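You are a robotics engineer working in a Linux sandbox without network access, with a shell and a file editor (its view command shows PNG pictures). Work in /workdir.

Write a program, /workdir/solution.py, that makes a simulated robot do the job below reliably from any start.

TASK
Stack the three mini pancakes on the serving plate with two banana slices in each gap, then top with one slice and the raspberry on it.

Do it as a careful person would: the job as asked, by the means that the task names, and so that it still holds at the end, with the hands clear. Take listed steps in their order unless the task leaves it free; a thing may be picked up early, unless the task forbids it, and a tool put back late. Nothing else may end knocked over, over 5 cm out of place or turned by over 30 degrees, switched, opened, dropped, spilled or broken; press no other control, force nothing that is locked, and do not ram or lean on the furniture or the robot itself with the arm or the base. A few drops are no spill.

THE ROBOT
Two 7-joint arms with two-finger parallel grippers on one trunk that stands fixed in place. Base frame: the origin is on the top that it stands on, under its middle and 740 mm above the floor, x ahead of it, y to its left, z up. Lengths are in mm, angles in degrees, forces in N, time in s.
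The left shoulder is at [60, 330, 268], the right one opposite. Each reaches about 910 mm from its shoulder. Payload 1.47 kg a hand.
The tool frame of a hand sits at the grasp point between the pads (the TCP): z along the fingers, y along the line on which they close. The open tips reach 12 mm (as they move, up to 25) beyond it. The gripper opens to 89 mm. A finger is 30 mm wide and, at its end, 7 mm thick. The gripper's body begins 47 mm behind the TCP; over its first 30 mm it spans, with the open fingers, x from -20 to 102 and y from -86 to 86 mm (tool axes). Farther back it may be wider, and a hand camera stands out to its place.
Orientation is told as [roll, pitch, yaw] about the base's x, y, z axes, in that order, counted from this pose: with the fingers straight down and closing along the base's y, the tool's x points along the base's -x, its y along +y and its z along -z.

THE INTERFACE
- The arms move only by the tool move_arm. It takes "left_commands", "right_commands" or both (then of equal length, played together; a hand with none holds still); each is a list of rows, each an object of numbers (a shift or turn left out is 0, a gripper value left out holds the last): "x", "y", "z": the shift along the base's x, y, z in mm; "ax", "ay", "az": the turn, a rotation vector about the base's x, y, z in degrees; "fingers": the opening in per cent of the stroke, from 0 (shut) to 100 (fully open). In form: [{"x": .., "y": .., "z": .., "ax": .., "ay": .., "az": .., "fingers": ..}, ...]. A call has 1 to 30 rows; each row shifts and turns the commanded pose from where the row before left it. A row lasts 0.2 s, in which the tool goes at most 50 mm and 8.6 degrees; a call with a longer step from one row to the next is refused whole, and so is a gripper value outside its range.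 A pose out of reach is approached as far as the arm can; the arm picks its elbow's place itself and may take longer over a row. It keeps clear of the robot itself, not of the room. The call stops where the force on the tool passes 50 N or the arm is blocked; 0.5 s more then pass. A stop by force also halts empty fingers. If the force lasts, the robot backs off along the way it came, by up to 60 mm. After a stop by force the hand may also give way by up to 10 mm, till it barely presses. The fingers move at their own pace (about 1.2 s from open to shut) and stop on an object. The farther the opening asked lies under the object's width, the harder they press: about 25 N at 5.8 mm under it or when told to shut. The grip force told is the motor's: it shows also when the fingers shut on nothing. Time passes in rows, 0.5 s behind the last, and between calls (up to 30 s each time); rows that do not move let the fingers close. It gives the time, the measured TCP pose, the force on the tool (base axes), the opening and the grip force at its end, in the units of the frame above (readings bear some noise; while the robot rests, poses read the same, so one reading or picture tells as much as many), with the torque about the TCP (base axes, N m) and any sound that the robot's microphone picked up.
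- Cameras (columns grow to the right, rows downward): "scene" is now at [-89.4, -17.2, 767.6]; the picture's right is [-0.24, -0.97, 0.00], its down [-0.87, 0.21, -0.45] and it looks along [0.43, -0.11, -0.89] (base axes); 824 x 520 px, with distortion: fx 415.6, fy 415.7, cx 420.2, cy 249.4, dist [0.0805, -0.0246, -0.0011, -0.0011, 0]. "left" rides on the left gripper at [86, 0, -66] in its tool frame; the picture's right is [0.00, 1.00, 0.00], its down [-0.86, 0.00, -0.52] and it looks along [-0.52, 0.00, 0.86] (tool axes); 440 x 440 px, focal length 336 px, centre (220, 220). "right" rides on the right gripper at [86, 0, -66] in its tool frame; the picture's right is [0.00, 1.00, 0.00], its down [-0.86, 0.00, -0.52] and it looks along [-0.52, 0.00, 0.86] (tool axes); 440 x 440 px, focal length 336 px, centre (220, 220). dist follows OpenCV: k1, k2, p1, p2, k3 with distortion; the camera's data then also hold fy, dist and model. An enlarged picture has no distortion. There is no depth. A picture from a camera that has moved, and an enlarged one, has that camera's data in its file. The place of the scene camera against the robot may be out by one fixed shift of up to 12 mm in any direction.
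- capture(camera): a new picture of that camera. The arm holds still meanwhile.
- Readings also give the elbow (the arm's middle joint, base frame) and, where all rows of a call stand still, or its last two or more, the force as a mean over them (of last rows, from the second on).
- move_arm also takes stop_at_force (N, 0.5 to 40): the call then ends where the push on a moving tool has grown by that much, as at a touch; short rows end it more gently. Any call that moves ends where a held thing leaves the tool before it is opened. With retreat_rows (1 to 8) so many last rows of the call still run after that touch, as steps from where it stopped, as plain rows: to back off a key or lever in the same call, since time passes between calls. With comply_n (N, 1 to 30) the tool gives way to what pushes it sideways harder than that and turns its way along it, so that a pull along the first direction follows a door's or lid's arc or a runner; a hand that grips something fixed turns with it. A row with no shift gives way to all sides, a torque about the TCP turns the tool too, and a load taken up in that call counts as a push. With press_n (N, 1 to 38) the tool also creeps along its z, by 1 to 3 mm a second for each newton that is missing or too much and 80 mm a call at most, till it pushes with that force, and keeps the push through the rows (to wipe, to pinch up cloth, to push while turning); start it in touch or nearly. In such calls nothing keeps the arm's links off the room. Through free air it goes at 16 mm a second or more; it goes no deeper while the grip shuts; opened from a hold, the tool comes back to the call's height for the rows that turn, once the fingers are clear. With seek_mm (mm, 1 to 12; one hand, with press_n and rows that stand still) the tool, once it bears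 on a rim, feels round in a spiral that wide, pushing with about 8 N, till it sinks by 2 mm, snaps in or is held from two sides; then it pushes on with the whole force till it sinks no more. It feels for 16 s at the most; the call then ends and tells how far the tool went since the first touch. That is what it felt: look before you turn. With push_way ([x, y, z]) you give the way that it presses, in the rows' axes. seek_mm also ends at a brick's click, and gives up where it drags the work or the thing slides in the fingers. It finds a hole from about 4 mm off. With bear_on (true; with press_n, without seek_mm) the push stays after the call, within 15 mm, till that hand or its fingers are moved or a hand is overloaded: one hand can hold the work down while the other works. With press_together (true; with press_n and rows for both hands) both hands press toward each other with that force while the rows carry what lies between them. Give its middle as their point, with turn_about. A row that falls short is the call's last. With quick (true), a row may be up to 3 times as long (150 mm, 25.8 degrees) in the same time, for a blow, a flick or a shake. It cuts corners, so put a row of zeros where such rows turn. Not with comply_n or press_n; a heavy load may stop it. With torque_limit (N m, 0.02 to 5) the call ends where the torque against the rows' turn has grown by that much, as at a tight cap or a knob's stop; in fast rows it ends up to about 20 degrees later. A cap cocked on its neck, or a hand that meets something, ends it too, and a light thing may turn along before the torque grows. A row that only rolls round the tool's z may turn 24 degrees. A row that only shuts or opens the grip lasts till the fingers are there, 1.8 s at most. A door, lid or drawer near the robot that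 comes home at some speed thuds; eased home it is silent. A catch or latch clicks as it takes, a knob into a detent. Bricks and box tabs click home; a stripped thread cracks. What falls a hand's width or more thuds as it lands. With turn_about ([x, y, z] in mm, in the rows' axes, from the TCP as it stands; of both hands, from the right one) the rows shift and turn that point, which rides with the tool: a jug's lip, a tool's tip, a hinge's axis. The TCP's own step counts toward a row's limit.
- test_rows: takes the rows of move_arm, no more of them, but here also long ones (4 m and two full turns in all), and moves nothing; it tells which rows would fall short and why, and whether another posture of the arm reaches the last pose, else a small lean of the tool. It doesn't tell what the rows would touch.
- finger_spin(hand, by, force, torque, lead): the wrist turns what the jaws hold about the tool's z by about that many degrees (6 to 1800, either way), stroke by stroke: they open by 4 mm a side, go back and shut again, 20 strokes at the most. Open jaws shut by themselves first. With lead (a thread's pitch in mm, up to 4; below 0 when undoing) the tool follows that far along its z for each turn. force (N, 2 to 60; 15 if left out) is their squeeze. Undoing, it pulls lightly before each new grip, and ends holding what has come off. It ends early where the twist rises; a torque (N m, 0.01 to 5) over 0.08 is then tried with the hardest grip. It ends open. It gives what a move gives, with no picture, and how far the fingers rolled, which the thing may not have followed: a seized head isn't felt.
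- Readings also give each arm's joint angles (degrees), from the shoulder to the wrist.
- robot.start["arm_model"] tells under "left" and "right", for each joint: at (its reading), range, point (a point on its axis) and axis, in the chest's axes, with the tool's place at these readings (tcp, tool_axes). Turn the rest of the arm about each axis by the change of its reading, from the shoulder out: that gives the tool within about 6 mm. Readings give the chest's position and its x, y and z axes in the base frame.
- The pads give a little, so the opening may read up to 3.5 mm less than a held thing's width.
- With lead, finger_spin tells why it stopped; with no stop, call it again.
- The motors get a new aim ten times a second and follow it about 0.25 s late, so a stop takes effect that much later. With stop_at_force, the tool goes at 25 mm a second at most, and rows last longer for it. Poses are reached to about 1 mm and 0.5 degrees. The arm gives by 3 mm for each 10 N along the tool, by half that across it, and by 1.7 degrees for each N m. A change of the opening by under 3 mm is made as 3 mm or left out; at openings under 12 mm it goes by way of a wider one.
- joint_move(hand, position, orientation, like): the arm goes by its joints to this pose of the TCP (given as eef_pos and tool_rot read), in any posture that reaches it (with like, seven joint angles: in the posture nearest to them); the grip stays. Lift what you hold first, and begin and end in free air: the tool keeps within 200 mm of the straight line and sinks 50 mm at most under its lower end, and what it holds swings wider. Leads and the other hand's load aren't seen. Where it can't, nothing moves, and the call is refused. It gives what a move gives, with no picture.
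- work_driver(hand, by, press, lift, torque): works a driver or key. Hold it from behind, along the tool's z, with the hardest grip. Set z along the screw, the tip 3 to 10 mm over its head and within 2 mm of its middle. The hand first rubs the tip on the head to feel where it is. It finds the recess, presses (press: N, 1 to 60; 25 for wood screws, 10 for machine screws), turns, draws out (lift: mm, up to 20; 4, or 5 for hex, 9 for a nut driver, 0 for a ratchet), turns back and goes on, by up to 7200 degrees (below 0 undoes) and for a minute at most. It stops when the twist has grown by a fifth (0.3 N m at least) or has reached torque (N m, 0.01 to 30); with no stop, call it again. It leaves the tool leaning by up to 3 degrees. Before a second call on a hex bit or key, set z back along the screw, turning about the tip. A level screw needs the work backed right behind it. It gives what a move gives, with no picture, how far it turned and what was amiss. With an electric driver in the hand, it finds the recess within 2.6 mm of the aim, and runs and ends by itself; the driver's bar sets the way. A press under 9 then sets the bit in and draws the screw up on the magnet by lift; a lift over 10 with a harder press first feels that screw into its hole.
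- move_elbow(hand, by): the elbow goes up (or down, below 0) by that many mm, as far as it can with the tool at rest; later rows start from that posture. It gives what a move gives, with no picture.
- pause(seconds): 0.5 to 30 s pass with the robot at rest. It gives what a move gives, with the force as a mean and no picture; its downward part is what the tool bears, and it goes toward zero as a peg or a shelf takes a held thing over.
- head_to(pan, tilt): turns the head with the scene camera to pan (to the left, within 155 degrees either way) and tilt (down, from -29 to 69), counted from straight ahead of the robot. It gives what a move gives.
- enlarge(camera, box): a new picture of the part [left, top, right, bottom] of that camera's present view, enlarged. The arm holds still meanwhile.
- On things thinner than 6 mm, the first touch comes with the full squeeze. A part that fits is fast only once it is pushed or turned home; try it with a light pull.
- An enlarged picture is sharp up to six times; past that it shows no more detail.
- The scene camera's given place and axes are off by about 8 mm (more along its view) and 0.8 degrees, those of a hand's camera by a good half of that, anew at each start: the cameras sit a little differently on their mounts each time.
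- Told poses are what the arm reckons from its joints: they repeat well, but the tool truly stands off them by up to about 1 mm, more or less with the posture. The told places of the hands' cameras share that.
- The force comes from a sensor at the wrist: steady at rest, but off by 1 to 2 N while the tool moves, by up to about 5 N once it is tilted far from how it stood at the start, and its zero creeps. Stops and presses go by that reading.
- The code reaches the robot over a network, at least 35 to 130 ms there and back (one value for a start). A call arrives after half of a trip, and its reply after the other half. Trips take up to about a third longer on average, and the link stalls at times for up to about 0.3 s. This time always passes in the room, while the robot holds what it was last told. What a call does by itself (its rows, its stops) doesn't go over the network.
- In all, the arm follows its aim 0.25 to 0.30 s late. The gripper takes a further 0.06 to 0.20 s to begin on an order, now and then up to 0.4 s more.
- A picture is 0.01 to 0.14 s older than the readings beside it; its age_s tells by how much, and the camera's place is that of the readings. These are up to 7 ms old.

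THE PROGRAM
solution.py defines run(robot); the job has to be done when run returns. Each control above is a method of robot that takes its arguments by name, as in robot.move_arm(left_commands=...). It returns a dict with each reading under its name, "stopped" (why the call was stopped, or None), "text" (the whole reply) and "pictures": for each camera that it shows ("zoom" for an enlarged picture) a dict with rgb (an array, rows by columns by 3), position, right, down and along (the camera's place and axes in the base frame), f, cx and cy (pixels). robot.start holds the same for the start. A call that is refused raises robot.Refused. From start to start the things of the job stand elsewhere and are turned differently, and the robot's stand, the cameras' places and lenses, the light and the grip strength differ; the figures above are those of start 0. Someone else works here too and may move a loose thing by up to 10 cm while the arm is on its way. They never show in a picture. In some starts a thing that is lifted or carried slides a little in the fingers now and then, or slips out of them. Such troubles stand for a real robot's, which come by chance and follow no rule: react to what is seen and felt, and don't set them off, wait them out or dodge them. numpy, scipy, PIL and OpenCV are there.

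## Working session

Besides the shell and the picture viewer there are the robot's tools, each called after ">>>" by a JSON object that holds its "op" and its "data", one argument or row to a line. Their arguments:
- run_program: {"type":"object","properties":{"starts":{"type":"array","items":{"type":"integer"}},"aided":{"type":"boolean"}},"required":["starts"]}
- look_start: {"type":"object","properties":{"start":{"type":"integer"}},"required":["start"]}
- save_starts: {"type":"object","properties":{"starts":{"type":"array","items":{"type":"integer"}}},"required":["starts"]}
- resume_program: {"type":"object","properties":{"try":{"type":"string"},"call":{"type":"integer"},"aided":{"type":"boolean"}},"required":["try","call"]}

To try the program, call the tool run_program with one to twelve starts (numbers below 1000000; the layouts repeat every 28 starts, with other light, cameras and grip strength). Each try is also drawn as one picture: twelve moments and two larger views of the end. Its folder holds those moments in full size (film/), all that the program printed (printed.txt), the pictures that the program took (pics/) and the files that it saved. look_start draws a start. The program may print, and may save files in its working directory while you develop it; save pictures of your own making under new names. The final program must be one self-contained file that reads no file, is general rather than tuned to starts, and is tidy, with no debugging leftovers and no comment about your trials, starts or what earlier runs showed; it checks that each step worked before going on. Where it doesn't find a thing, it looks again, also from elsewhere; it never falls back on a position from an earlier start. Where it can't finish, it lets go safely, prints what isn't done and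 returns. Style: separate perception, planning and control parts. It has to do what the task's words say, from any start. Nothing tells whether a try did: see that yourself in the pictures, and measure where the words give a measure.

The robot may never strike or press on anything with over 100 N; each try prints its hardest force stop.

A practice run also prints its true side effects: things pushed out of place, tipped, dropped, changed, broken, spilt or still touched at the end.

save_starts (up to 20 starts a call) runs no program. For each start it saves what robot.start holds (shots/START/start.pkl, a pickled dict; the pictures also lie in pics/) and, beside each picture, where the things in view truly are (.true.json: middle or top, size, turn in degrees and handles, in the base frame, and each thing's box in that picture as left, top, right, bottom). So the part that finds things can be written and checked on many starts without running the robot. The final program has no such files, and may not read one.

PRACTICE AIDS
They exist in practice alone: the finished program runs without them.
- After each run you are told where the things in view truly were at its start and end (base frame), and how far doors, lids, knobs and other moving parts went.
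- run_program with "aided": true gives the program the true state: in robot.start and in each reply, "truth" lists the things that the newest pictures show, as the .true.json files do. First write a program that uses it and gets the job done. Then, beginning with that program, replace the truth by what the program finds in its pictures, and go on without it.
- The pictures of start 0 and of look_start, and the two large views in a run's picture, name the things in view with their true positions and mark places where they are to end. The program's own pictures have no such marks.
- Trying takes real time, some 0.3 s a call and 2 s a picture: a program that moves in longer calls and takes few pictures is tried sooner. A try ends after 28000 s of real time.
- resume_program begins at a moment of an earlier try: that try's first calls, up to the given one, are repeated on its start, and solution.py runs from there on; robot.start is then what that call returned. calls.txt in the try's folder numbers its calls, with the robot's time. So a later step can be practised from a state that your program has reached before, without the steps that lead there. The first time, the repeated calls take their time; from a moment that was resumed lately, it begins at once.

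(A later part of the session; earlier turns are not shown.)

```bash
cd /workdir && ls && cat build.sh && wc -l dev/p*.py && cat dev/p0_head.py dev/p1_see.py
```

```text
__pycache__
brief.sh
build.sh
dev
pics
runs
shots
solution.py
start0
view
#!/bin/sh
cd /workdir/dev && cat p0_head.py p1_see.py p2_plan.py p3_ctrl.py p4_job.py "$@" > ../solution.py && python3 -m py_compile ../solution.py && wc -l ../solution.py
  257 dev/p0_head.py
  462 dev/p1_see.py
  257 dev/p2_plan.py
  185 dev/p3_ctrl.py
  329 dev/p4_job.py
 1490 total
"""Stacks three mini pancakes with banana slices between them and a raspberry on top.

Lengths are in mm, angles in degrees, forces in N; places are in the robot's base frame.
Parts: the things, the room and the hand's geometry, perception, planning, control, the job.
"""
from dataclasses import dataclass, field, replace
from itertools import cycle, product

import cv2
import numpy as np
from scipy import ndimage
from scipy.optimize import least_squares
from scipy.spatial.transform import Rotation

UP = np.array([0.0, 0.0, 1.0])


# ======================================================================================
# The things, the room and the hand's geometry
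# ======================================================================================

@dataclass(frozen=True)
class Kind:
    """A sort of round thing; its outline is true to within its `roughness`."""
    name: str
    radius: float
    height: float
    roughness: float = 1.6

    @property
    def width(self):
        return 2 * self.radius


PANCAKE = Kind("pancake", 29.0, 11.0)
SLICE = Kind("banana slice", 13.3, 10.0)
BERRY = Kind("raspberry", 10.2, 18.0, 2.4)
PLATE = Kind("plate", 85.0, 14.0)
RECIPE = [(PANCAKE, 1), (SLICE, 2), (PANCAKE, 1), (SLICE, 2), (PANCAKE, 1), (SLICE, 1), (BERRY, 1)]
STACK_TOLERANCE = 5.5       # how far from its place a thing of the stack may lie

# Circles, as (radius, height above the middle), that outline what a camera tells apart by colour.
RIMS = {PANCAKE: [(27.3, 5.5), (27.7, 3.2)], SLICE: [(13.4, 5.0), (13.4, -4.6)], BERRY: [(10.8, 0.0)],
        PLATE: [(85.0, 7.0)]}

WORK_AREA = np.array([[70.0, -740.0], [560.0, 740.0]])
BOARD_HALF = np.array([120.0, 430.0])
BOARD_TOP = 14.0
PLATE_FLOOR = 5.0           # the plate's well, above its foot
CARD_GAP = 20.0             # the recipe card's foot stands at least this far behind the board
CARD_SLOPE = 0.7            # and the card leans back by this much per mm of height
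POST_RADIUS = 65.0          # of the arms' feet

STROKE = 89.0
FINGER_HALF = 15.0
CAMERA_PLACE = np.array([86.0, 0.0, -66.0])     # in the tool frame
CLEAR_RAY = np.array([-0.36, 0.0, 0.933])       # the middle of what the camera sees past the fingers


@dataclass(eq=False)
class Thing:
    kind: Kind
    centre: np.ndarray
    normal: np.ndarray = field(default_factory=UP.copy)

    @property
    def lean(self):
        return np.degrees(np.arccos(np.clip(self.normal[2], -1, 1)))

    @property
    def half_height(self):
        lean = np.radians(self.lean)
        return self.kind.height / 2 * abs(np.cos(lean)) + self.kind.radius * np.sin(lean)

    @property
    def top(self):
        return self.centre[2] + self.half_height

    @property
    def bottom(self):
        return self.centre[2] - self.half_height


def lying(kind, place, support):
    """A thing of this kind that lies flat at `place` on a support of that height."""
    return Thing(kind, np.array([place[0], place[1], support + kind.height / 2]))


@dataclass
class Board:
    centre: np.ndarray
    turn: float

    def local(self, points):
        offset = np.asarray(points)[..., :2] - self.centre
        return np.stack([offset @ heading(self.turn)[:2], offset @ heading(self.turn + 90)[:2]], -1)

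    def outside(self, points):
        """How far the points lie outside the board's outline (below 0: inside)."""
        over = np.abs(self.local(points)) - BOARD_HALF
        return np.linalg.norm(np.maximum(over, 0), axis=-1) + np.minimum(over.max(-1), 0)


@dataclass
class Scene:
    """What is known of the room."""
    board: Board
    plate: Thing
    posts: list
    loose: list = field(default_factory=list)
    layers: list = field(default_factory=list)
    troubles: list = field(default_factory=list)    # places at which taking a thing went wrong
    wanted_free: list = field(default_factory=list)  # places at which a thing blocks its neighbour

    @property
    def stacked(self):
        return [thing for layer in self.layers for thing in layer]

    @property
    def floor(self):
        return self.plate.bottom + PLATE_FLOOR

    def level(self, layer):
        """The height on which that layer of the recipe rests."""
        return self.floor + sum(kind.height for kind, _ in RECIPE[:layer])

    @property
    def next_layer(self):
        """The index of the layer to which the next thing belongs."""
        count = len(self.layers)
        return count - (count > 0 and len(self.layers[-1]) < RECIPE[count - 1][1])

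    def stack(self, thing):
        if self.next_layer == len(self.layers):
            self.layers.append([])
        self.layers[-1].append(thing)

    def missing(self, kind):
        """How many things of that kind the stack still lacks."""
        return (sum(count for other, count in RECIPE if other is kind)
                - sum(thing.kind is kind for thing in self.stacked))

    def trouble(self, thing):
        return sum(apart(place, thing.centre) < 10.0 for place in self.troubles)

    def on_plate(self, thing):
        return apart(thing.centre, self.plate.centre) < PLATE.radius

    def in_the_way(self, thing):
        return self.on_plate(thing) or any(apart(place, thing.centre) < 10.0 for place in self.wanted_free)

    def touching(self, thing, gap=0.0):
        """The other loose things whose outlines come that near to the thing's."""
        return [other for other in self.loose if other is not thing
                and apart(other.centre, thing.centre) < other.kind.radius + thing.kind.radius + gap]

    def ground(self, points):
        """The height of the table, the board or the plate's dish under the points."""
        height = np.where(self.board.outside(points) < 0, BOARD_TOP, 0.0)
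        radius = np.linalg.norm(np.asarray(points)[..., :2] - self.plate.centre[:2], axis=-1)
        dish = np.interp(radius, [55, PLATE.radius], [self.floor, self.plate.top])
        return np.where(radius < PLATE.radius, dish, height)

    def clearance(self, points, but=(), level=None):
        """The least distance from the points to anything but the given things.
        What ends below `level` is left out, as it carries the thing worked on."""
        level = -1.0 if level is None else level + 2.0
        gaps = []
        if level < 0:
            gaps.append(points[:, 2])
        if level < BOARD_TOP:
            gaps.append(np.maximum(self.board.outside(points), points[:, 2] - BOARD_TOP))
        behind = self.board.local(points)[:, 0] - BOARD_HALF[0] - CARD_GAP
        gaps.append((points[:, 2] * CARD_SLOPE - behind) * 0.8)
        gaps += [np.linalg.norm(points[:, :2] - post, axis=1) - POST_RADIUS for post in self.posts]
        for thing in [self.plate] + self.loose + self.stacked:
            if thing in but or thing.top < level:
                continue
            radius = np.linalg.norm(points[:, :2] - thing.centre[:2], axis=1)
            over = points[:, 2] - (self.ground(points) if thing is self.plate else thing.top)
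            if thing is self.plate and level > self.floor:
                over = np.where(radius < 55, np.inf, over)
            gaps.append(np.maximum(radius - thing.kind.radius, over))
        return min(gap.min() for gap in gaps)


@dataclass(frozen=True, eq=False)
class Pose:
    """A tool pose with a level closing line. The camera's side points to `azimuth`;
    a `tilt` above 0 leans the wrist to that side."""
    place: np.ndarray
    azimuth: float
    tilt: float = 0.0

    @property
    def axes(self):
        out, tilt = heading(self.azimuth), np.radians(self.tilt)
        x = out * np.cos(tilt) - UP * np.sin(tilt)
        z = -out * np.sin(tilt) - UP * np.cos(tilt)
        return np.column_stack([x, heading(self.azimuth - 90), z])

    def shifted(self, shift):
        return replace(self, place=self.place + shift)

    def raised(self, height):
        """The same pose, but at least at that height."""
        return self.shifted(UP * max(height - self.place[2], 0.0))


def heading(angle):
    return np.array([np.cos(np.radians(angle)), np.sin(np.radians(angle)), 0.0])


def bearing(vector):
    return np.degrees(np.arctan2(vector[1], vector[0]))


def wrap(angle):
    return (angle + 180.0) % 360.0 - 180.0


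def unit(vector):
    return vector / np.linalg.norm(vector, axis=-1, keepdims=True)


def apart(a, b):
    """The level distance between two places."""
    return float(np.hypot(a[0] - b[0], a[1] - b[1]))


def tip_reach(opening):
    """How far the finger tips stand beyond the TCP; they ride on links 55 mm long."""
    return np.sqrt(55.0 ** 2 - (opening / 2 - 9.0) ** 2) - 29.9


def finger_points(opening):
    """Points on the outline of both fingers' ends, in the tool frame."""
    tip, half = tip_reach(opening), opening / 2
    return np.array([(x, side * (half + out), tip - back)
                     for side in (-1, 1) for x in np.linspace(-FINGER_HALF, FINGER_HALF, 5)
                     for out, back in ((0, 0), (7, 0), (0, 12), (9, 12))])


def link_points(opening):
    """Points on the outline of the links that carry the fingers, in the tool frame."""
    tip, half = tip_reach(opening), opening / 2
    return np.array([(x, side * (half + out), tip - back) for side in (-1, 1) for x in (-17, 17)
                     for out, back in ((14, 25), (26, 42), (42, 60), (0, 42))])


def hand_points(opening):
    """Points on the outline of the rest of the hand and the wrist, in the tool frame."""
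    camera = [(x, y, -47) for x in (40, 70, 102) for y in (-16, 16)]
    body = [(radius * np.cos(a), radius * np.sin(a), z) for a in np.arange(8) * np.pi / 4
            for radius, z in ((28, -47), (55, -100), (60, -170), (75, -250))]
    return np.vstack([link_points(opening), camera, body])


# ======================================================================================
# Perception
# ======================================================================================

EDGE_STEP = 0.2             # the least drop in likeness that counts as a thing's edge
EDGE_COUNT = 48             # places round an outline where its edge is looked for
SEEN = 0.5                  # the support from which a thing counts as seen where it is expected
SURE = 0.62                 # from which it counts as found anywhere
PLAIN = 0.8                 # and from which it leaves no doubt
CONTRAST = 0.4              # the least likeness by which a thing stands out from what is round it
SEARCH_MARGIN = 140.0       # things are looked for this far round the board
SPOKES = np.array([heading(angle)[:2] for angle in np.arange(0, 360, 3.75)])


@dataclass
class Mount:
    """How a camera sits on its hand, in the tool frame, and how it shows white."""
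    position: np.ndarray
    axes: np.ndarray
    white: np.ndarray = field(default_factory=lambda: np.zeros(3))

    def adjusted(self, change):
        return replace(self, position=self.position + change[:3],
                       axes=Rotation.from_rotvec(np.radians(change[3:6])).as_matrix() @ self.axes)


class View:
    """A hand camera's picture, with the pose and the opening of the hand that took it."""

    def __init__(self, picture, place, axes, opening, mount):
        self.rgb = cv2.GaussianBlur(np.asarray(picture["rgb"], np.float32), (0, 0), 0.8)
        self.focal, self.middle = picture["f"], np.array([picture["cx"], picture["cy"]]) - 0.5
        self.place, self.axes, self.opening, self.mount = place, axes, opening, mount
        self.clear = np.ones(self.rgb.shape[:2], np.uint8)
        fingers = np.vstack([finger_points(opening), link_points(opening)])
        for side in (-1, 1):
            corners = self.project(fingers[fingers[:, 1] * side > 0] @ axes.T + place)
            cv2.fillConvexPoly(self.clear, cv2.convexHull(corners.astype(np.int32)), 0)
        self.clear = cv2.erode(self.clear, np.ones((13, 13), np.uint8)).astype(np.float32)

    @property
    def eye(self):
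        return self.place + self.axes @ self.mount.position

    def project(self, points, mount=None):
        mount = mount or self.mount
        seen = ((points - self.place) @ self.axes - mount.position) @ mount.axes
        return self.middle + self.focal * seen[..., :2] / np.maximum(seen[..., 2:], 1.0)

    def on_level(self, pixels, height):
        """Where the sight lines of the pixels meet that height."""
        flat = (np.asarray(pixels, float) - self.middle) / self.focal
        rays = np.concatenate([flat, np.ones_like(flat[..., :1])], -1) @ (self.axes @ self.mount.axes).T
        return self.eye + rays * (height - self.eye[2]) / np.minimum(rays[..., 2:], -1e-3)

    def sees(self, points):
        return sample(self.clear, self.project(points)) > 0.5

    def colours(self):
        """Redness, yellowness and brightness of each pixel, as logarithms."""
        logs = np.log(self.rgb + 8.0) - self.mount.white.astype(np.float32)
        return logs[..., 0] - logs[..., 1], logs[..., 1] - logs[..., 2], logs.mean(-1)

    def likeness(self, kind):
        """A picture in which things of that kind stand out by about 1 from all else."""
        red, yellow, light = self.colours()
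        orange = red - 0.23 * yellow
        if kind is PLATE:
            return np.exp(light) / 110.0 - 2.0 * np.maximum(yellow, 0.0)
        if kind is SLICE:
            return light + 4.0 * np.minimum(yellow, 0.25) - 5.0 * np.clip(orange, 0.0, 0.3)
        lit = np.clip((light - 3.4) / 0.4, 0.0, 1.0)
        if kind is PANCAKE:
            return lit * np.clip((np.minimum(orange, yellow) - 0.09) / 0.12, 0.0, 1.0)
        return np.clip((red - yellow - 0.1) / 0.4, 0.0, 1.0)

    def coloured(self, kind):
        """The pixels whose colour a thing of that kind can have."""
        if kind is SLICE:
            red, yellow, _ = self.colours()
            return (yellow > 0.04) & (red - 0.23 * yellow < 0.13)
        return self.likeness(kind) > 0.4


def sample(image, pixels):
    """The image's values at a list or a grid of pixels; NaN outside."""
    grid = np.asarray(pixels, np.float32)
    if not grid.size:
        return np.zeros(grid.shape[:-1])
    values = cv2.remap(image, grid.reshape((1,) * (3 - grid.ndim) + grid.shape), None, cv2.INTER_LINEAR,
                       borderMode=cv2.BORDER_CONSTANT, borderValue=np.nan)
    return values.reshape(grid.shape[:-1])


def level_grid(low, high, step, height):
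    x, y = np.meshgrid(np.arange(low[0], high[0], step), np.arange(low[1], high[1], step), indexing="ij")
    return np.stack([x, y, np.full_like(x, height)], -1)


def from_above(view, image, grid):
    """The image laid out on a level grid; NaN where the view doesn't show it."""
    return np.where(view.sees(grid), sample(image, view.project(grid)), np.nan)
< truncated lines 380-449 >
...d, reach):
    """Fits the thing `make(change)` to the views. `spread` tells how large each part of the
    change may well be, and `reach` how many mm from the first outline the edge may lie."""
    change = np.zeros(len(spread))
    kind = make(change).kind
    images = [view.likeness(kind) for view in views]
    for width in (reach, max(reach / 2, 3.0), 3.0):
        thing = make(change)
        scales = [view.focal / np.linalg.norm(thing.centre - view.eye) for view in views]
        edges = [trace(view, image, shape(thing, view.eye), max(width * scale, 5.0))
                 for view, image, scale in zip(views, images, scales)]

        def errors(trial):
            moved = make(trial)
            return np.concatenate([misfit(view.project(shape(moved, view.eye)), edge) / scale
                                   for view, edge, scale in zip(views, edges, scales)] + [trial / spread])

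        change = least_squares(errors, change, loss="cauchy", f_scale=width / 3, x_scale=spread,
                               max_nfev=12, ftol=1e-4).x
    thing = make(change)
    near = np.abs(errors(change)[:-len(spread)]) < max(kind.roughness, 3.0 / max(scales))
    shown = max(sum(edge[2] for edge in edges), EDGE_COUNT / 3)
    return Match(thing, float(near.sum() / shown) if any(has_colour(view, thing) for view in views) else 0.0)


def fit_level(views, thing, reach):
    """Fits a thing's place, its height and lean being known."""
    return fit(views, lambda change: replace(thing, centre=thing.centre + np.append(change, 0.0)),
               np.full(2, 30.0), reach)


def fit_free(views, thing, reach):
    """Fits a thing's place, height and lean."""
    across = unit(np.cross(thing.normal, [0.6, 0.8, 0.1]))
    ways = np.array([across, np.cross(thing.normal, across)])

    def make(change):
        normal = UP if thing.kind is BERRY else unit(thing.normal + change[3:] @ ways)
        return Thing(thing.kind, thing.centre + change[:3], normal * np.copysign(1.0, normal[2]))

    return fit(views, make, np.array([30.0, 30.0, 30.0, 1.0, 1.0]), reach)


def find_plate(views):
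    """The plate as the place that is most evenly brighter within its radius than outside."""
    step = 4.0
    grid = level_grid(*WORK_AREA, step, BOARD_TOP + PLATE.height)
    sums, counts = np.zeros(grid.shape[:2]), np.zeros(grid.shape[:2])
    for view in views:
        image = from_above(view, view.likeness(PLATE), grid)
        for spoke in SPOKES[::4]:
            inner, outer = (ndimage.shift(image, -np.round(spoke * (PLATE.radius + band) / step), order=0, cval=np.nan)
                            for band in (-11.0, 11.0))
            sums += np.nan_to_num(np.clip(inner - outer, -0.5, 0.5))
            counts += np.isfinite(inner - outer)
    scores = sums / (counts + 8.0)
    best = np.unravel_index(np.argmax(scores), scores.shape)
    if scores[best] < 0.25:
        return None
    return fit_level(views, lying(PLATE, grid[best], BOARD_TOP), 14.0).thing


def calibrate(views, plate):
    """Finds how the views' camera truly sits, from pictures of the empty plate.
    Gives that mount and the plate's match."""
    mount, change = views[0].mount, np.zeros(8)
    spread = np.array([6.0, 6.0, 6.0, 0.4, 0.4, 0.4, 30.0, 30.0])
    images = [view.likeness(PLATE) for view in views]

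    def rim(trial):
        return shape(replace(plate, centre=plate.centre + np.append(trial[6:], 0.0)), views[0].eye)

    for reach in (40.0, 14.0, 4.0):
        for view in views:
            view.mount = mount.adjusted(change)
        edges = [trace(view, image, rim(change), reach) for view, image in zip(views, images)]

        def errors(trial):
            points, tried = rim(trial), mount.adjusted(trial)
            return np.concatenate([misfit(view.project(points, tried), edge) for view, edge in zip(views, edges)]
                                  + [2.0 * trial / spread])

        change = least_squares(errors, change, loss="soft_l1", f_scale=1.5, x_scale=spread).x
    support = (np.abs(errors(change)[:-8]) < 2.0).sum() / max(sum(edge[2] for edge in edges), 1)
    plate = replace(plate, centre=plate.centre + np.append(change[6:], 0.0))
    dish = plate.centre + np.pad(SPOKES, ((0, 0), (0, 1))) * PLATE.radius * 0.6
    tones = np.array([np.concatenate([sample(view.rgb[..., k].copy(), view.project(dish)) for view in views])
                      for k in range(3)]).T
    white = np.log(np.nanmedian(tones[tones.max(1) <= max(np.nanpercentile(tones.max(1), 40), 235)], 0) + 8.0)
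    return replace(mount.adjusted(change), white=white - white.mean()), Match(plate, float(support))


def find_board(views):
    """The board as the outline that best parts grey from the warm wood round it."""
    grid = level_grid(*WORK_AREA, 2.0, BOARD_TOP)
    warmths = [from_above(view, np.clip(sum(view.colours()[:2]), -0.05, 0.25), grid) for view in views]
    warmth = np.fmax.reduce(warmths)
    sides = [(np.array(out), np.linspace(-0.85, 0.85, 30)[:, None] * BOARD_HALF * np.abs(out[::-1]) + BOARD_HALF * out)
             for out in ((1, 0), (-1, 0), (0, 1), (0, -1))]
    inner_to_outer = [(np.repeat([out], len(line), 0), line) for out, line in sides]
    outward, outline = (np.vstack(part) for part in zip(*inner_to_outer))
    best, span = np.array([*np.mean(WORK_AREA, 0), 0.0]), np.array([140.0, 320.0, 12.0])
    for step in (10.0, 3.0, 1.0):
        centres = level_grid(best[:2] - span[:2], best[:2] + span[:2] + step / 2, step, 0.0)[..., :2].reshape(-1, 1, 2)
        options = []
        for turn in best[2] + np.arange(-span[2], span[2] + step / 16, step / 8):
            axes = np.array([heading(turn)[:2], heading(turn + 90)[:2]])
            outer, inner = (sample(warmth, ((centres + (outline + outward * band) @ axes - WORK_AREA[0]) / 2.0)[..., ::-1])
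                            for band in (step + 0.5, -step - 0.5))
            scores = np.nan_to_num(outer - inner).mean(1)
            options.append((scores.max(), *centres[np.argmax(scores), 0], turn))
        score, *best = max(options)
        best, span = np.array(best), np.array([2 * step, 2 * step, step / 4])
        if step == 10.0 and score < 0.1:
            return None
    return Board(best[:2], best[2])


def spot(view, kind, height, low, high):
    """The places between two corners, at that height, where a patch of the kind's colour
    and about its size shows."""
    grid = level_grid(np.subtract(low, 2 * kind.width), np.add(high, 2 * kind.width), 1.0, height)
    image = from_above(view, view.likeness(kind), grid)
    shown = np.isfinite(image)
    if not shown.any():
        return []
    image = np.where(shown, image, np.nanmin(image)).astype(np.float32)
    side = int(1.6 * kind.width) | 1
    patches = cv2.morphologyEx(image, cv2.MORPH_TOPHAT, np.ones((side, side), np.uint8)) > 0.4
    patches &= from_above(view, view.coloured(kind).astype(np.float32), grid) > 0.5
    patches = ndimage.binary_fill_holes(patches)
    depth = cv2.distanceTransform(patches.astype(np.uint8), cv2.DIST_L2, 5)
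    places = []
    while depth.max() > 0.3 * kind.radius and len(places) < 30:
        middle = grid[np.unravel_index(np.argmax(depth), depth.shape)]
        part = (np.linalg.norm(grid - middle, axis=-1) < 1.4 * kind.radius) & (depth > 0)
        if part.sum() > 0.3 * np.pi * kind.radius ** 2:
            places.append(grid[part].mean(0))
        depth[part] = 0.0
    return [place for place in places if np.all(place[:2] > low) and np.all(place[:2] < high)]


def fit_held(view, held):
    """Fits a thing that should be between the fingers, where it may have slid and turned."""
    def make(change):
        turn = Rotation.from_rotvec([0.0, change[2], 0.0]).as_matrix()
        return Thing(held.kind, view.place + view.axes @ (held.centre + np.append(change[:2], 0.0)),
                     view.axes @ turn @ held.normal)

    return fit([view], make, np.array([6.0, 0.5, 0.1]), 8.0)


def sits_as_taken(view, held):
    """Whether the held thing has neither slid nor turned by much."""
    match = fit_held(view, held)
    seen = Thing(held.kind, view.axes.T @ (match.thing.centre - view.place), view.axes.T @ match.thing.normal)
    return (match.support >= 0.55 and np.linalg.norm(seen.centre - held.centre) < (5.5 if held.kind is BERRY else 4.0)
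            and (held.kind is BERRY or seen.normal @ held.normal > np.cos(np.radians(12.0))))


def fit_any(views, thing):
    """Fits a thing that may lie flat, lean or stand, trying each as a start."""
    leans = [] if thing.kind is BERRY else [(35, 90), (70, 60)]
    normals = [thing.normal] + [heading(azimuth) * np.sin(np.radians(lean)) + UP * np.cos(np.radians(lean))
                                for lean, step in leans for azimuth in range(0, 360, step)]
    return max((fit_free(views, replace(thing, normal=normal), 12.0) for normal in normals),
               key=lambda match: match.support)


def fit_roughly(view, thing):
    """Fits a thing's place. If it may lean or stand, it gets the support that it has when free to."""
    match = fit_level([view], thing, 6.0)
    if not stands_out(view, match.thing):
        match.support = 0.0
    elif match.support < PLAIN:
        match.support = fit_any([view], match.thing).support
    return match


def resting(view, scene, kind, pixel):
    """A thing of that kind as it would lie on whatever shows at that pixel."""
    for under in scene.stacked[::-1]:
        place = view.on_level(pixel, under.top + kind.height / 2)
        if apart(place, under.centre) < under.kind.radius:
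            return lying(kind, place, under.top)
    support = float(scene.ground(view.on_level(pixel, BOARD_TOP + kind.height / 2)))
    return lying(kind, view.on_level(pixel, support + kind.height / 2), support)


def find_things(view, scene):
    """Matches for all that looks like food in the view, but for the stack and the recipe card."""
    corners = view.on_level(2 * view.middle * list(product((0, 1), (0, 1))), BOARD_TOP)[:, :2]
    low = np.maximum(corners.min(0), scene.board.centre - BOARD_HALF - SEARCH_MARGIN)
    high = np.minimum(corners.max(0), scene.board.centre + BOARD_HALF + SEARCH_MARGIN)
    matches = []
    for kind in (PANCAKE, SLICE, BERRY) if np.all(low < high) else ():
        for pixel in map(view.project, spot(view, kind, BOARD_TOP + kind.height / 2, low, high)):
            thing = resting(view, scene, kind, pixel)
            stacked = any(apart(view.on_level(pixel, other.centre[2]), other.centre) < kind.radius
                          for other in scene.stacked if other.kind is kind)
            if not stacked and scene.board.local(thing.centre)[0] < BOARD_HALF[0] + CARD_GAP:
                matches.append(fit_roughly(view, thing))
    return matches


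def take_in(scene, views):
    """Brings the list of loose things up to date with what the views show from above."""
    known, scene.loose = scene.loose, []
    for thing in known:
        showing = [view for view in views if view.sees(shape(thing, view.eye)).all()]
        match = fit_level(showing, thing, 5.0) if showing else Match(thing, 1.0)
        if match.support >= SURE:
            scene.loose.append(match.thing)

    def rank(match):
        before = any(other.kind is match.thing.kind and apart(other.centre, match.thing.centre) < 10.0
                     for other in known)
        return match.support + 0.3 * (before - scene.trouble(match.thing))

    for match in sorted((match for view in views for match in find_things(view, scene)), key=rank, reverse=True):
        kind = match.thing.kind
        alike = [thing for thing in scene.loose if thing.kind is kind]
        if (match.support >= (SURE if len(alike) < scene.missing(kind) else PLAIN)
                and all(apart(thing.centre, match.thing.centre) > 1.3 * kind.radius for thing in alike)):
            scene.loose.append(match.thing)


def lies_plainly(view, scene, thing):
    """Whether a view from above leaves no doubt that the thing lies flat on the board."""
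    return (scene.board.outside(thing.centre) < -thing.kind.radius and not scene.touching(thing)
            and apart(thing.centre, scene.plate.centre) > PLATE.radius + thing.kind.radius
            and abs(thing.bottom - BOARD_TOP) < 0.5 and thing.lean == 0
            and fit_level([view], thing, 3.0).support >= PLAIN)


def locate(views, scene, thing):
    """Fits a thing whose height and lean are unknown; the first view shows it from above."""
    kind, pixel = thing.kind, views[0].project(thing.centre)
    supports = [0.0, BOARD_TOP]
    if scene.on_plate(thing):
        supports = [scene.level(layer) for layer in range(len(RECIPE))]
    supports += [other.top for other in scene.touching(thing)]
    guesses = [lying(kind, views[0].on_level(pixel, support + kind.height / 2), support) for support in supports]
    level = max((fit_level(views, guess, 8.0) for guess in guesses), key=lambda match: match.support)
    match = fit_any(views, level.thing)
    if match.thing.lean > 10.0:
        return match
    bottom = match.thing.centre[2] - kind.height / 2
    support = min(supports, key=lambda height: abs(height - bottom))
    return fit_level(views, lying(kind, match.thing.centre, support if abs(support - bottom) < 4.0 else bottom), 3.0)


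def still_there(view, thing):
    """Whether a close view shows the thing where it is believed to be."""
    match = fit_level([view], thing, 8.0)
    return match.support >= 0.45 and apart(match.thing.centre, thing.centre) < 4.5


def follow_plate(scene, views):
    """Finds the plate anew, and with it what it bears. Gives how far it has moved, or None."""
    match = fit_level(views, scene.plate, 12.0)
    if match.support < SURE:
        plate = find_plate(views)
        match = fit_level(views, plate, 4.0) if plate else match
    if match.support < SURE:
        return None
    shift = match.thing.centre - scene.plate.centre
    if np.linalg.norm(shift) > 3.0:
        for thing in [scene.plate] + scene.stacked:
            thing.centre = thing.centre + shift
    return float(np.linalg.norm(shift))


def review_stack(scene, views, expected):
    """Adds the expected thing to the stack if the views show it in its place, and takes off
    the list, from the top down, what they don't show in its place."""
    match = fit_level(views, expected, 12.0) if expected else None
    if match and match.support >= SURE:
        if apart(match.thing.centre, expected.centre) > STACK_TOLERANCE:
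            scene.loose.append(match.thing)
            return
        scene.stack(match.thing)
    while scene.layers:
        layer = scene.layers.pop()
        matches = [fit_level(views, thing, 8.0) for thing in layer]
        kept = [match.thing for match, thing in zip(matches, layer)
                if match.support >= SURE and apart(match.thing.centre, thing.centre) <= STACK_TOLERANCE]
        if kept:
            scene.layers.append(kept)
            return
```

```bash
cd /workdir && cat dev/p2_plan.py dev/p3_ctrl.py
```

```text
# ======================================================================================
# Planning
# ======================================================================================

TIP_GAP = 1.5               # the finger tips stay this far above the underside of what they take
SET_GAP = 0.6               # a thing is let go this far above its support
HOVER = 32.0                # height of the last look above a grasp or a place
LIFT = 40.0                 # a thing is lifted this far before it is looked at
TRAVEL_HEIGHT = 165.0       # an empty hand clears the finished stack at this height
CARRY_GAP = 20.0            # a held thing passes this far above all else
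PAIR_SPACING = 30.0         # between the middles of the two slices of a gap
WRIST_LENGTH = 247.0


@dataclass
class Transfer:
    """How one arm takes a thing and where it sets it down."""
    arm: object
    pick: Pose
    place: Pose
    cost: float = 0.0


def approach_opening(kind):
    return 2 * kind.radius + 14.0


def grasp_pose(thing, azimuth, tilt):
    """The pose in which the pads hold the thing across its middle, with their lowest corner
    just above its underside."""
    axes = Pose(thing.centre, azimuth, tilt).axes
    across = unit(np.cross(thing.normal, axes[:, 1]))
    across = across if across @ axes[:, 0] - across @ axes[:, 2] * np.sign(-axes[:, 0] @ thing.normal) > 0 else -across
    slant = np.degrees(np.arctan2(-axes[:, 0] @ thing.normal, -axes[:, 2] @ thing.normal))
    side, share = (1.0 if slant >= 0 else -1.0), 1 - abs(slant) / 45
    corner = (thing.centre + thing.normal * (TIP_GAP - thing.kind.height / 2)
              + across * side * max(FINGER_HALF * share * abs(share), -7.0))
    tip = corner - axes[:, 0] * side * FINGER_HALF
    return Pose(tip - axes[:, 2] * tip_reach(thing.kind.width), azimuth, tilt)


def in_hand(thing, pose):
    """The thing as seen from the tool frame."""
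    return Thing(thing.kind, pose.axes.T @ (thing.centre - pose.place), pose.axes.T @ thing.normal)


def carried(held, pose):
    """Where a held thing is when the tool has that pose."""
    return Thing(held.kind, pose.place + pose.axes @ held.centre, pose.axes @ held.normal)


def setting_pose(held, target, azimuth, tilt):
    """The pose that brings a held thing just above the target's support, the fingers clear."""
    pose = Pose(np.zeros(3), azimuth, tilt)
    thing = carried(held, pose)
    tips = (finger_points(held.kind.width) @ pose.axes.T)[:, 2].min()
    height = target.bottom + SET_GAP - min(thing.bottom, tips - 1.0)
    return pose.shifted(np.append(target.centre[:2] - thing.centre[:2], height))


def crowding(scene, pose, thing, opening, level):
    """The cost of how near the hand comes to other things; infinite where it would touch."""
    fingers = np.vstack([finger_points(opening), finger_points(thing.kind.width)]) @ pose.axes.T + pose.place
    hand = hand_points(opening) @ pose.axes.T + pose.place
    near = scene.clearance(fingers, [thing], level)
    wide = scene.clearance(hand, [thing])
    if near < 1.0 or wide < 5.0 or fingers[:, 2].min() < 1.0:
        return np.inf
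    return 12.0 / min(near, 12.0) - 1.0 + 50.0 / min(wide, 25.0) - 2.0


def strain(base, pose):
    """The cost of how awkward a pose is for the arm that stands at `base`, opposite the other one."""
    twist = abs(wrap(pose.azimuth - bearing(pose.place[:2] - base)))
    wrist = pose.place - pose.axes[:, 2] * WRIST_LENGTH
    stretch, room = apart(wrist, base), apart(wrist, base * [1, -1])
    if twist > 140 or not 150 < stretch < 715 or room < 190:
        return np.inf
    return ((twist / 90) ** 2 + (max(230 - stretch, 0) / 20) ** 2 + (max(stretch - 560, 0) / 70) ** 2
            + (max(290 - room, 0) / 35) ** 2)


def pick_options(scene, base, thing):
    """The ways to take the thing, as (cost, pose), cheapest first."""
    if thing.lean > 0:
        downhill = bearing(thing.normal)
        ways = [(azimuth, tilt) for azimuth in (downhill, downhill + 180) for tilt in range(-30, 31, 10)]
    else:
        outward = bearing(thing.centre[:2] - base)
        ways = product(outward + np.arange(-135, 136, 15), (0, 10, 20))
    options = []
    for azimuth, tilt in ways:
        pose = grasp_pose(thing, azimuth, tilt)
        slant = np.degrees(np.arccos(np.clip(-pose.axes[:, 2] @ thing.normal, -1, 1)))
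        cost = strain(base, pose) + slant / 10
        if np.isfinite(cost):
            level = BOARD_TOP if thing.lean > 0 else thing.bottom
            cost += crowding(scene, pose, thing, approach_opening(thing.kind), level)
        if np.isfinite(cost):
            options.append((cost, pose))
    return sorted(options, key=lambda option: option[0])


def place_options(scene, base, held, target):
    """The ways to set a held thing down at the target, as (cost, pose), cheapest first."""
    level_tilt = np.degrees(np.arctan2(-held.normal[0], -held.normal[2]))
    tilt = float(np.clip(level_tilt, -45, 22))
    rest = abs(level_tilt - tilt)
    if rest > 50:
        return []
    options = []
    for azimuth in bearing(target.centre[:2] - base) + np.arange(-135, 136, 15):
        pose = setting_pose(held, target, azimuth, tilt)
        cost = strain(base, pose) + rest / 10
        if np.isfinite(cost):
            cost += crowding(scene, pose, target, 2 * held.kind.radius + 8, target.bottom)
        if np.isfinite(cost):
            options.append((cost, pose))
    return sorted(options, key=lambda option: option[0])


def transfers(scene, arms, thing, target):
    """The ways for any of the arms to bring the thing to the target, cheapest first."""
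    found = []
    for arm in arms:
        placings = {}
        for cost, pick in pick_options(scene, arm.base, thing)[:12]:
            held = in_hand(thing, pick)
            key = round(held.normal[0], 2)
            if key not in placings:
                placings[key] = place_options(scene, arm.base, held, target)[:2]
            found += [Transfer(arm, pick, place, cost + more) for more, place in placings[key]]
    return sorted(found, key=lambda transfer: transfer.cost)


def best_arm(scene, arms, thing, target):
    """The arm that is likely to move the thing: that of the best way to the target, else the nearest."""
    options = transfers(scene, arms, thing, target) if thing.kind is target.kind else []
    return options[0].arm if options else min(arms, key=lambda arm: apart(arm.base, thing.centre))


def free_spot(scene, thing, bases):
    """A clear place on the board near the thing, in easy reach of the arms that stand at `bases`."""
    others = [other for other in scene.loose + [scene.plate] if other is not thing]

    def cost(place):
        room = min(apart(place, other.centre) - other.kind.radius for other in others) - thing.kind.radius
        reach = sum(max(260 - apart(place, base), apart(place, base) - 480, 0) for base in bases)
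        return apart(place, thing.centre) + 15 * max(45 - room, 0) + 3 * reach

    board = scene.board
    places = [board.centre + heading(board.turn)[:2] * a + heading(board.turn + 90)[:2] * b
              for a in np.linspace(-1, 1, 9) * (BOARD_HALF[0] - 55)
              for b in np.linspace(-1, 1, 39) * (BOARD_HALF[1] - 55)]
    return lying(thing.kind, min(places, key=cost), BOARD_TOP)


def pair_direction(scene):
    """The line for a gap's two slices that lets the arm nearest to the slices set them side by side."""
    slices = [thing.centre for thing in scene.loose if thing.kind is SLICE] or [scene.plate.centre]
    base = min(scene.posts, key=lambda post: apart(post, np.mean(slices, 0)))
    return bearing(scene.plate.centre[:2] - base)


def next_target(scene, pair_line):
    """Where the next thing of the recipe belongs, or None when the stack is complete."""
    layers, index = scene.layers, scene.next_layer
    if index == len(RECIPE):
        return None
    kind, count = RECIPE[index]
    place = np.mean([thing.centre for thing in layers[index - 1]], 0) if index else scene.plate.centre
    if kind is PANCAKE and index:
        place = (place + layers[index - 2][0].centre) / 2
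    if index < len(layers):
        first = layers[-1][0].centre
        place = first + heading(bearing(place - first)) * PAIR_SPACING
    elif count == 2:
        place = place + heading(pair_line) * PAIR_SPACING / 2
    return lying(kind, place, scene.level(index))


def next_thing(scene, kind):
    """The loose thing to move next: first what is in the way, then one of that kind."""
    in_the_way = [thing for thing in scene.loose if scene.in_the_way(thing) and scene.trouble(thing) < 3]
    return min(in_the_way or [thing for thing in scene.loose if thing.kind is kind], default=None,
               key=lambda thing: (scene.trouble(thing), apart(thing.centre, scene.plate.centre)))


def aimed_pose(point, azimuth, tilt, distance):
    """The pose from which the hand's camera has a clear sight of the point, from that far."""
    axes = Pose(point, azimuth, tilt).axes
    return Pose(point - axes @ (CAMERA_PLACE + CLEAR_RAY * distance), azimuth, tilt)


def view_options(scene, base, point, twist, tilt, distance):
    """Poses like the wished one for a look at the point, the best first. The scene may be unknown."""
    options = []
    for turn, lean in product((0, -45, 45, -90, 90), (0, -10, 10, 20, 30)):
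        pose = aimed_pose(point, bearing(point[:2] - base) + twist + turn, tilt + lean, distance)
        cost = strain(base, pose) + abs(turn) / 30 + abs(lean) / 8
        hand = np.vstack([finger_points(STROKE), hand_points(STROKE)]) @ pose.axes.T + pose.place
        if np.isfinite(cost) and (scene is None or scene.clearance(hand) > 15.0):
            options.append((cost, pose))
    return [pose for _, pose in sorted(options, key=lambda option: option[0])]


def viewing_pose(pose, held, height=0.0):
    """A pose above a placing pose, at least at that height, from which the camera sees past the held thing."""
    back = (held.kind.radius + 22) * np.clip(1 - pose.tilt / 30, 0, 1)
    return pose.shifted(UP * (HOVER + 10) - heading(pose.azimuth) * back).raised(height)


def over_the_top(start, goal):
    """The poses by which an empty hand gets from start to goal above all things."""
    return [start.raised(TRAVEL_HEIGHT), goal.raised(TRAVEL_HEIGHT), goal]


def skimming(scene, poses, held):
    """The same way, but at heights at which the held thing just clears all things."""
    places = np.array([pose.place for pose in poses])
    hang = max(max(pose.place[2] - carried(held, pose).bottom for pose in poses), tip_reach(held.kind.width))
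    tops = [np.full(len(poses), BOARD_TOP + BERRY.height)]
    for thing in [scene.plate] + scene.loose + scene.stacked:
        off = np.linalg.norm(places[:, :2] - thing.centre[:2], axis=1) - thing.kind.radius
        tops.append(thing.top - np.maximum(off - 55.0, 0.0))
    ramps = [end[2] - np.linalg.norm(places[:, :2] - end[:2], axis=1) for end in places[[0, -1]]]
    heights = np.max([np.max(tops, 0) + CARRY_GAP + hang] + ramps, 0)
    return [pose.shifted(UP * (height - pose.place[2])) for pose, height in zip(poses, heights)]


def route(base, start, goal, twist, step):
    """Poses from start to goal: straight, but bent round the arm's foot, rising early and
    sinking late. `twist` is the hand's turn against the arm at the start."""
    length = apart(start.place, goal.place)
    goal_twist = wrap(goal.azimuth - bearing(goal.place[:2] - base))
    keep_off = [min(apart(pose.place, base), 260.0) for pose in (start, goal)]
    rise = goal.place[2] - start.place[2]
    ramp = max(1 - 100 / max(length, 1.0), 0.4) if length > 20 else 1.0

    def pose_at(share):
        offset = start.place[:2] + share * (goal.place[:2] - start.place[:2]) - base
        if length > 20:
            offset = unit(offset) * max(np.linalg.norm(offset), np.interp(share, [0, 1], keep_off))
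        height = np.interp(share, [0, ramp] if rise > 0 else [1 - ramp, 1], [0, rise])
        return Pose(np.append(base + offset, start.place[2] + height),
                    bearing(offset) + twist + share * (goal_twist - twist),
                    start.tilt + share * (goal.tilt - start.tilt))

    shares = np.linspace(0, 1, 61)
    poses = [pose_at(share) for share in shares]
    effort = np.cumsum([0] + [max(np.linalg.norm(b.place - a.place) / step,
                                  np.hypot(wrap(b.azimuth - a.azimuth), b.tilt - a.tilt) / 7.5)
                              for a, b in zip(poses, poses[1:])])
    marks = np.linspace(0, effort[-1], max(int(np.ceil(effort[-1])), 1) + 1)[1:-1]
    return [pose_at(share) for share in np.interp(marks, effort, shares)] + [goal]



# ======================================================================================
# Control
# ======================================================================================

HOLDING_FORCE = {PANCAKE: 0.65, SLICE: 0.35, BERRY: 0.35}
AIMED_FORCE = 1.0           # no more, as the jaws bite hard once they are asked to go a millimetre too far
PAD_STIFFNESS = 2.4         # in N for each mm
FELT_FORCE = 0.15           # a mean grip force above this is more than noise
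HARD_FORCE = 3.0            # a grip force above this is let off at once
TOUCH_FORCE = 2.5
REST_POSTURE = [-50.0, -20.0, 0.0, 135.0, 0.0, 65.0, 0.0]
TOOL_AT_ZERO = np.diag([-1.0, 1.0, -1.0])


class Setback(Exception):
    """A step didn't work out; the job looks again and goes on."""


class Arm:
    """One arm with its gripper and its camera."""

    def __init__(self, robot, side):
        self.robot, self.side, self.reading = robot, side, robot.start
        model, picture = robot.start["arm_model"][side], robot.start["pictures"][side]
        self.base = np.array(model["point"][0][:2], float)
        self.roll_sign = np.sign(model["axis"][-1][2])
        self.outward = np.sign(self.base[1])
        self.rest = Pose(np.append(self.base, 260.0) + heading(50 * self.outward) * 310, 50 * self.outward)
        self.mount = Mount(self.axes.T @ (picture["position"] - self.pose.place),
                           self.axes.T @ np.column_stack([picture[name] for name in ("right", "down", "along")]))
        self.held = None
        self.blocked = False

    def call(self, control, **arguments):
        try:
            return getattr(self.robot, control)(**arguments)
        except self.robot.Refused as refusal:
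            raise Setback(f"{control} was refused ({refusal})") from refusal

    def read(self, name):
        return self.reading[f"{self.side}_{name}"]

    @property
    def axes(self):
        return Rotation.from_euler("xyz", self.read("tool_rot"), degrees=True).as_matrix() @ TOOL_AT_ZERO

    @property
    def pose(self):
        axes = self.axes
        return Pose(np.array(self.read("eef_pos"), float), bearing(axes[:, 1]) + 90,
                    np.degrees(np.arctan2(-axes[2, 0], -axes[2, 2])))

    @property
    def twist(self):
        """The hand's turn against the arm, on the side to which the last joint is wound."""
        wound = self.roll_sign * self.read("joint angles")[-1]
        return wound + wrap(self.pose.azimuth - bearing(self.pose.place[:2] - self.base) - wound)

    @property
    def swivel(self):
        """How far the upper arm is turned out of its plain posture."""
        return abs(self.read("joint angles")[2])

    def rows(self, poses):
        rows, place, axes = [], self.pose.place, self.axes
        for pose in poses:
            turn = np.degrees(Rotation.from_matrix(pose.axes @ axes.T).as_rotvec())
            rows.append(dict(zip(("x", "y", "z", "ax", "ay", "az"), map(float, (*(pose.place - place), *turn)))))
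            place, axes = pose.place, pose.axes
        return rows

    def send(self, rows, **options):
        """Plays the rows; gives the reason why they were stopped, or None."""
        for first in range(0, len(rows), 30):
            self.reading = self.call("move_arm", **{f"{self.side}_commands": rows[first:first + 30]}, **options)
            if self.reading["stopped"]:
                return self.reading["stopped"]
        return None

    def legs(self, goals, step):
        """The poses that lead to each of the goals from the one before."""
        start, twist = self.pose, self.twist
        for goal in goals:
            yield route(self.base, start, goal, twist, step)
            start, twist = goal, wrap(goal.azimuth - bearing(goal.place[:2] - self.base))

    def path(self, goals, step):
        return [pose for leg in self.legs(goals, step) for pose in leg]

    def reaches(self, goals):
        """Whether the arm could go through these poses from where it is."""
        per_leg = min(5, 30 // len(goals))
        poses = [pose for leg in self.legs(goals, 50.0) for pose in leg[::-int(np.ceil(len(leg) / per_leg))][::-1]]
        return "fall short" not in self.call("test_rows", **{f"{self.side}_commands": self.rows(poses)})["text"]

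    def move(self, *goals, step=45.0, opening=None):
        """Goes through the poses in free air; the fingers take the opening once the first is reached."""
        legs = list(self.legs(goals, step))
        rows = self.rows([pose for leg in legs for pose in leg])
        if opening is not None:
            rows[len(legs[0]) - 1].update(finger_row(opening))
        stopped = self.send(rows)
        miss = np.linalg.norm(self.pose.place - goals[-1].place)
        self.blocked = bool(stopped) or miss > 6.0
        if self.blocked:
            raise Setback(f"the {self.side} arm didn't arrive ({stopped or f'{miss:.0f} mm short'})")

    def settle(self, goal):
        """Goes to a pose nearby, and corrects what is left."""
        for _ in range(3):
            self.move(goal, step=15.0)
            if np.linalg.norm(self.pose.place - goal.place) < 0.6:
                break

    def lower(self, goal):
        """Goes slowly to the pose, as far as it can without pressing; gives the way left."""
        unloaded = np.array(self.read("force"))
        for _ in range(4):
            self.send(self.rows(self.path([goal], 2.0)), stop_at_force=TOUCH_FORCE)
            left = float(np.linalg.norm(self.pose.place - goal.place))
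            if left < 2.0 or np.linalg.norm(self.read("force") - unloaded) > TOUCH_FORCE / 2:
                break
        return left

    def withdraw(self):
        """Parks the hand; from the far side of the table, it is first drawn back and up."""
        if self.pose.place[0] > 340.0 and not self.blocked:
            self.move(self.pose.shifted([330.0 - self.pose.place[0], 0.0, 0.0]).raised(300.0))
        self.park()

    def park(self):
        """Goes to the rest pose beside the board, and takes a plain posture there."""
        if np.linalg.norm(self.pose.place - self.rest.place) > 10.0:
            self.move(*over_the_top(self.pose, self.rest), opening=STROKE)
        if self.swivel > 30.0:
            self.reading = self.call("joint_move", hand=self.side, position=list(self.read("eef_pos")),
                                     orientation=list(self.read("tool_rot")), like=REST_POSTURE)

    def open(self, opening):
        self.held = None
        for _ in range(3):
            if not self.send([finger_row(opening), {}, {}]):
                break

    def grip_force(self, count):
        """The mean of so many readings of the grip force."""
        forces = []
        for _ in range(count):
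            self.send([{}])
            forces.append(self.read("finger_force"))
        return float(np.mean(forces))

    def feel(self, opening):
        """Closes to that opening; gives the mean grip force, or None if the fingers didn't stay there."""
        forces = []
        for row in (finger_row(opening), {}, {}):
            stopped = self.send([row])
            forces.append(self.read("finger_force"))
            if stopped or forces[-1] > HARD_FORCE or abs(self.read("opening") - opening) > 1.5:
                return None
        return float(np.mean(forces))

    def grip(self, kind):
        """Closes a little farther each time, till the thing is just felt; tells whether it was."""
        opening = kind.width + 0.7
        for _ in range(14):
            force = self.feel(opening)
            if force is not None and force >= HOLDING_FORCE[kind]:
                return True
            if force is not None:
                opening -= (AIMED_FORCE - force) / PAD_STIFFNESS
            elif self.read("finger_force") > HARD_FORCE:
                opening += AIMED_FORCE / PAD_STIFFNESS
            self.send([finger_row(opening + 4.5)])
        return False

    def look(self):
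        picture = self.call("capture", camera=self.side)["pictures"][self.side]
        return View(picture, self.pose.place, self.axes, self.read("opening"), self.mount)


def finger_row(opening):
    return {"fingers": 100.0 * float(np.clip(opening / STROKE, 0.0, 1.0))}
```

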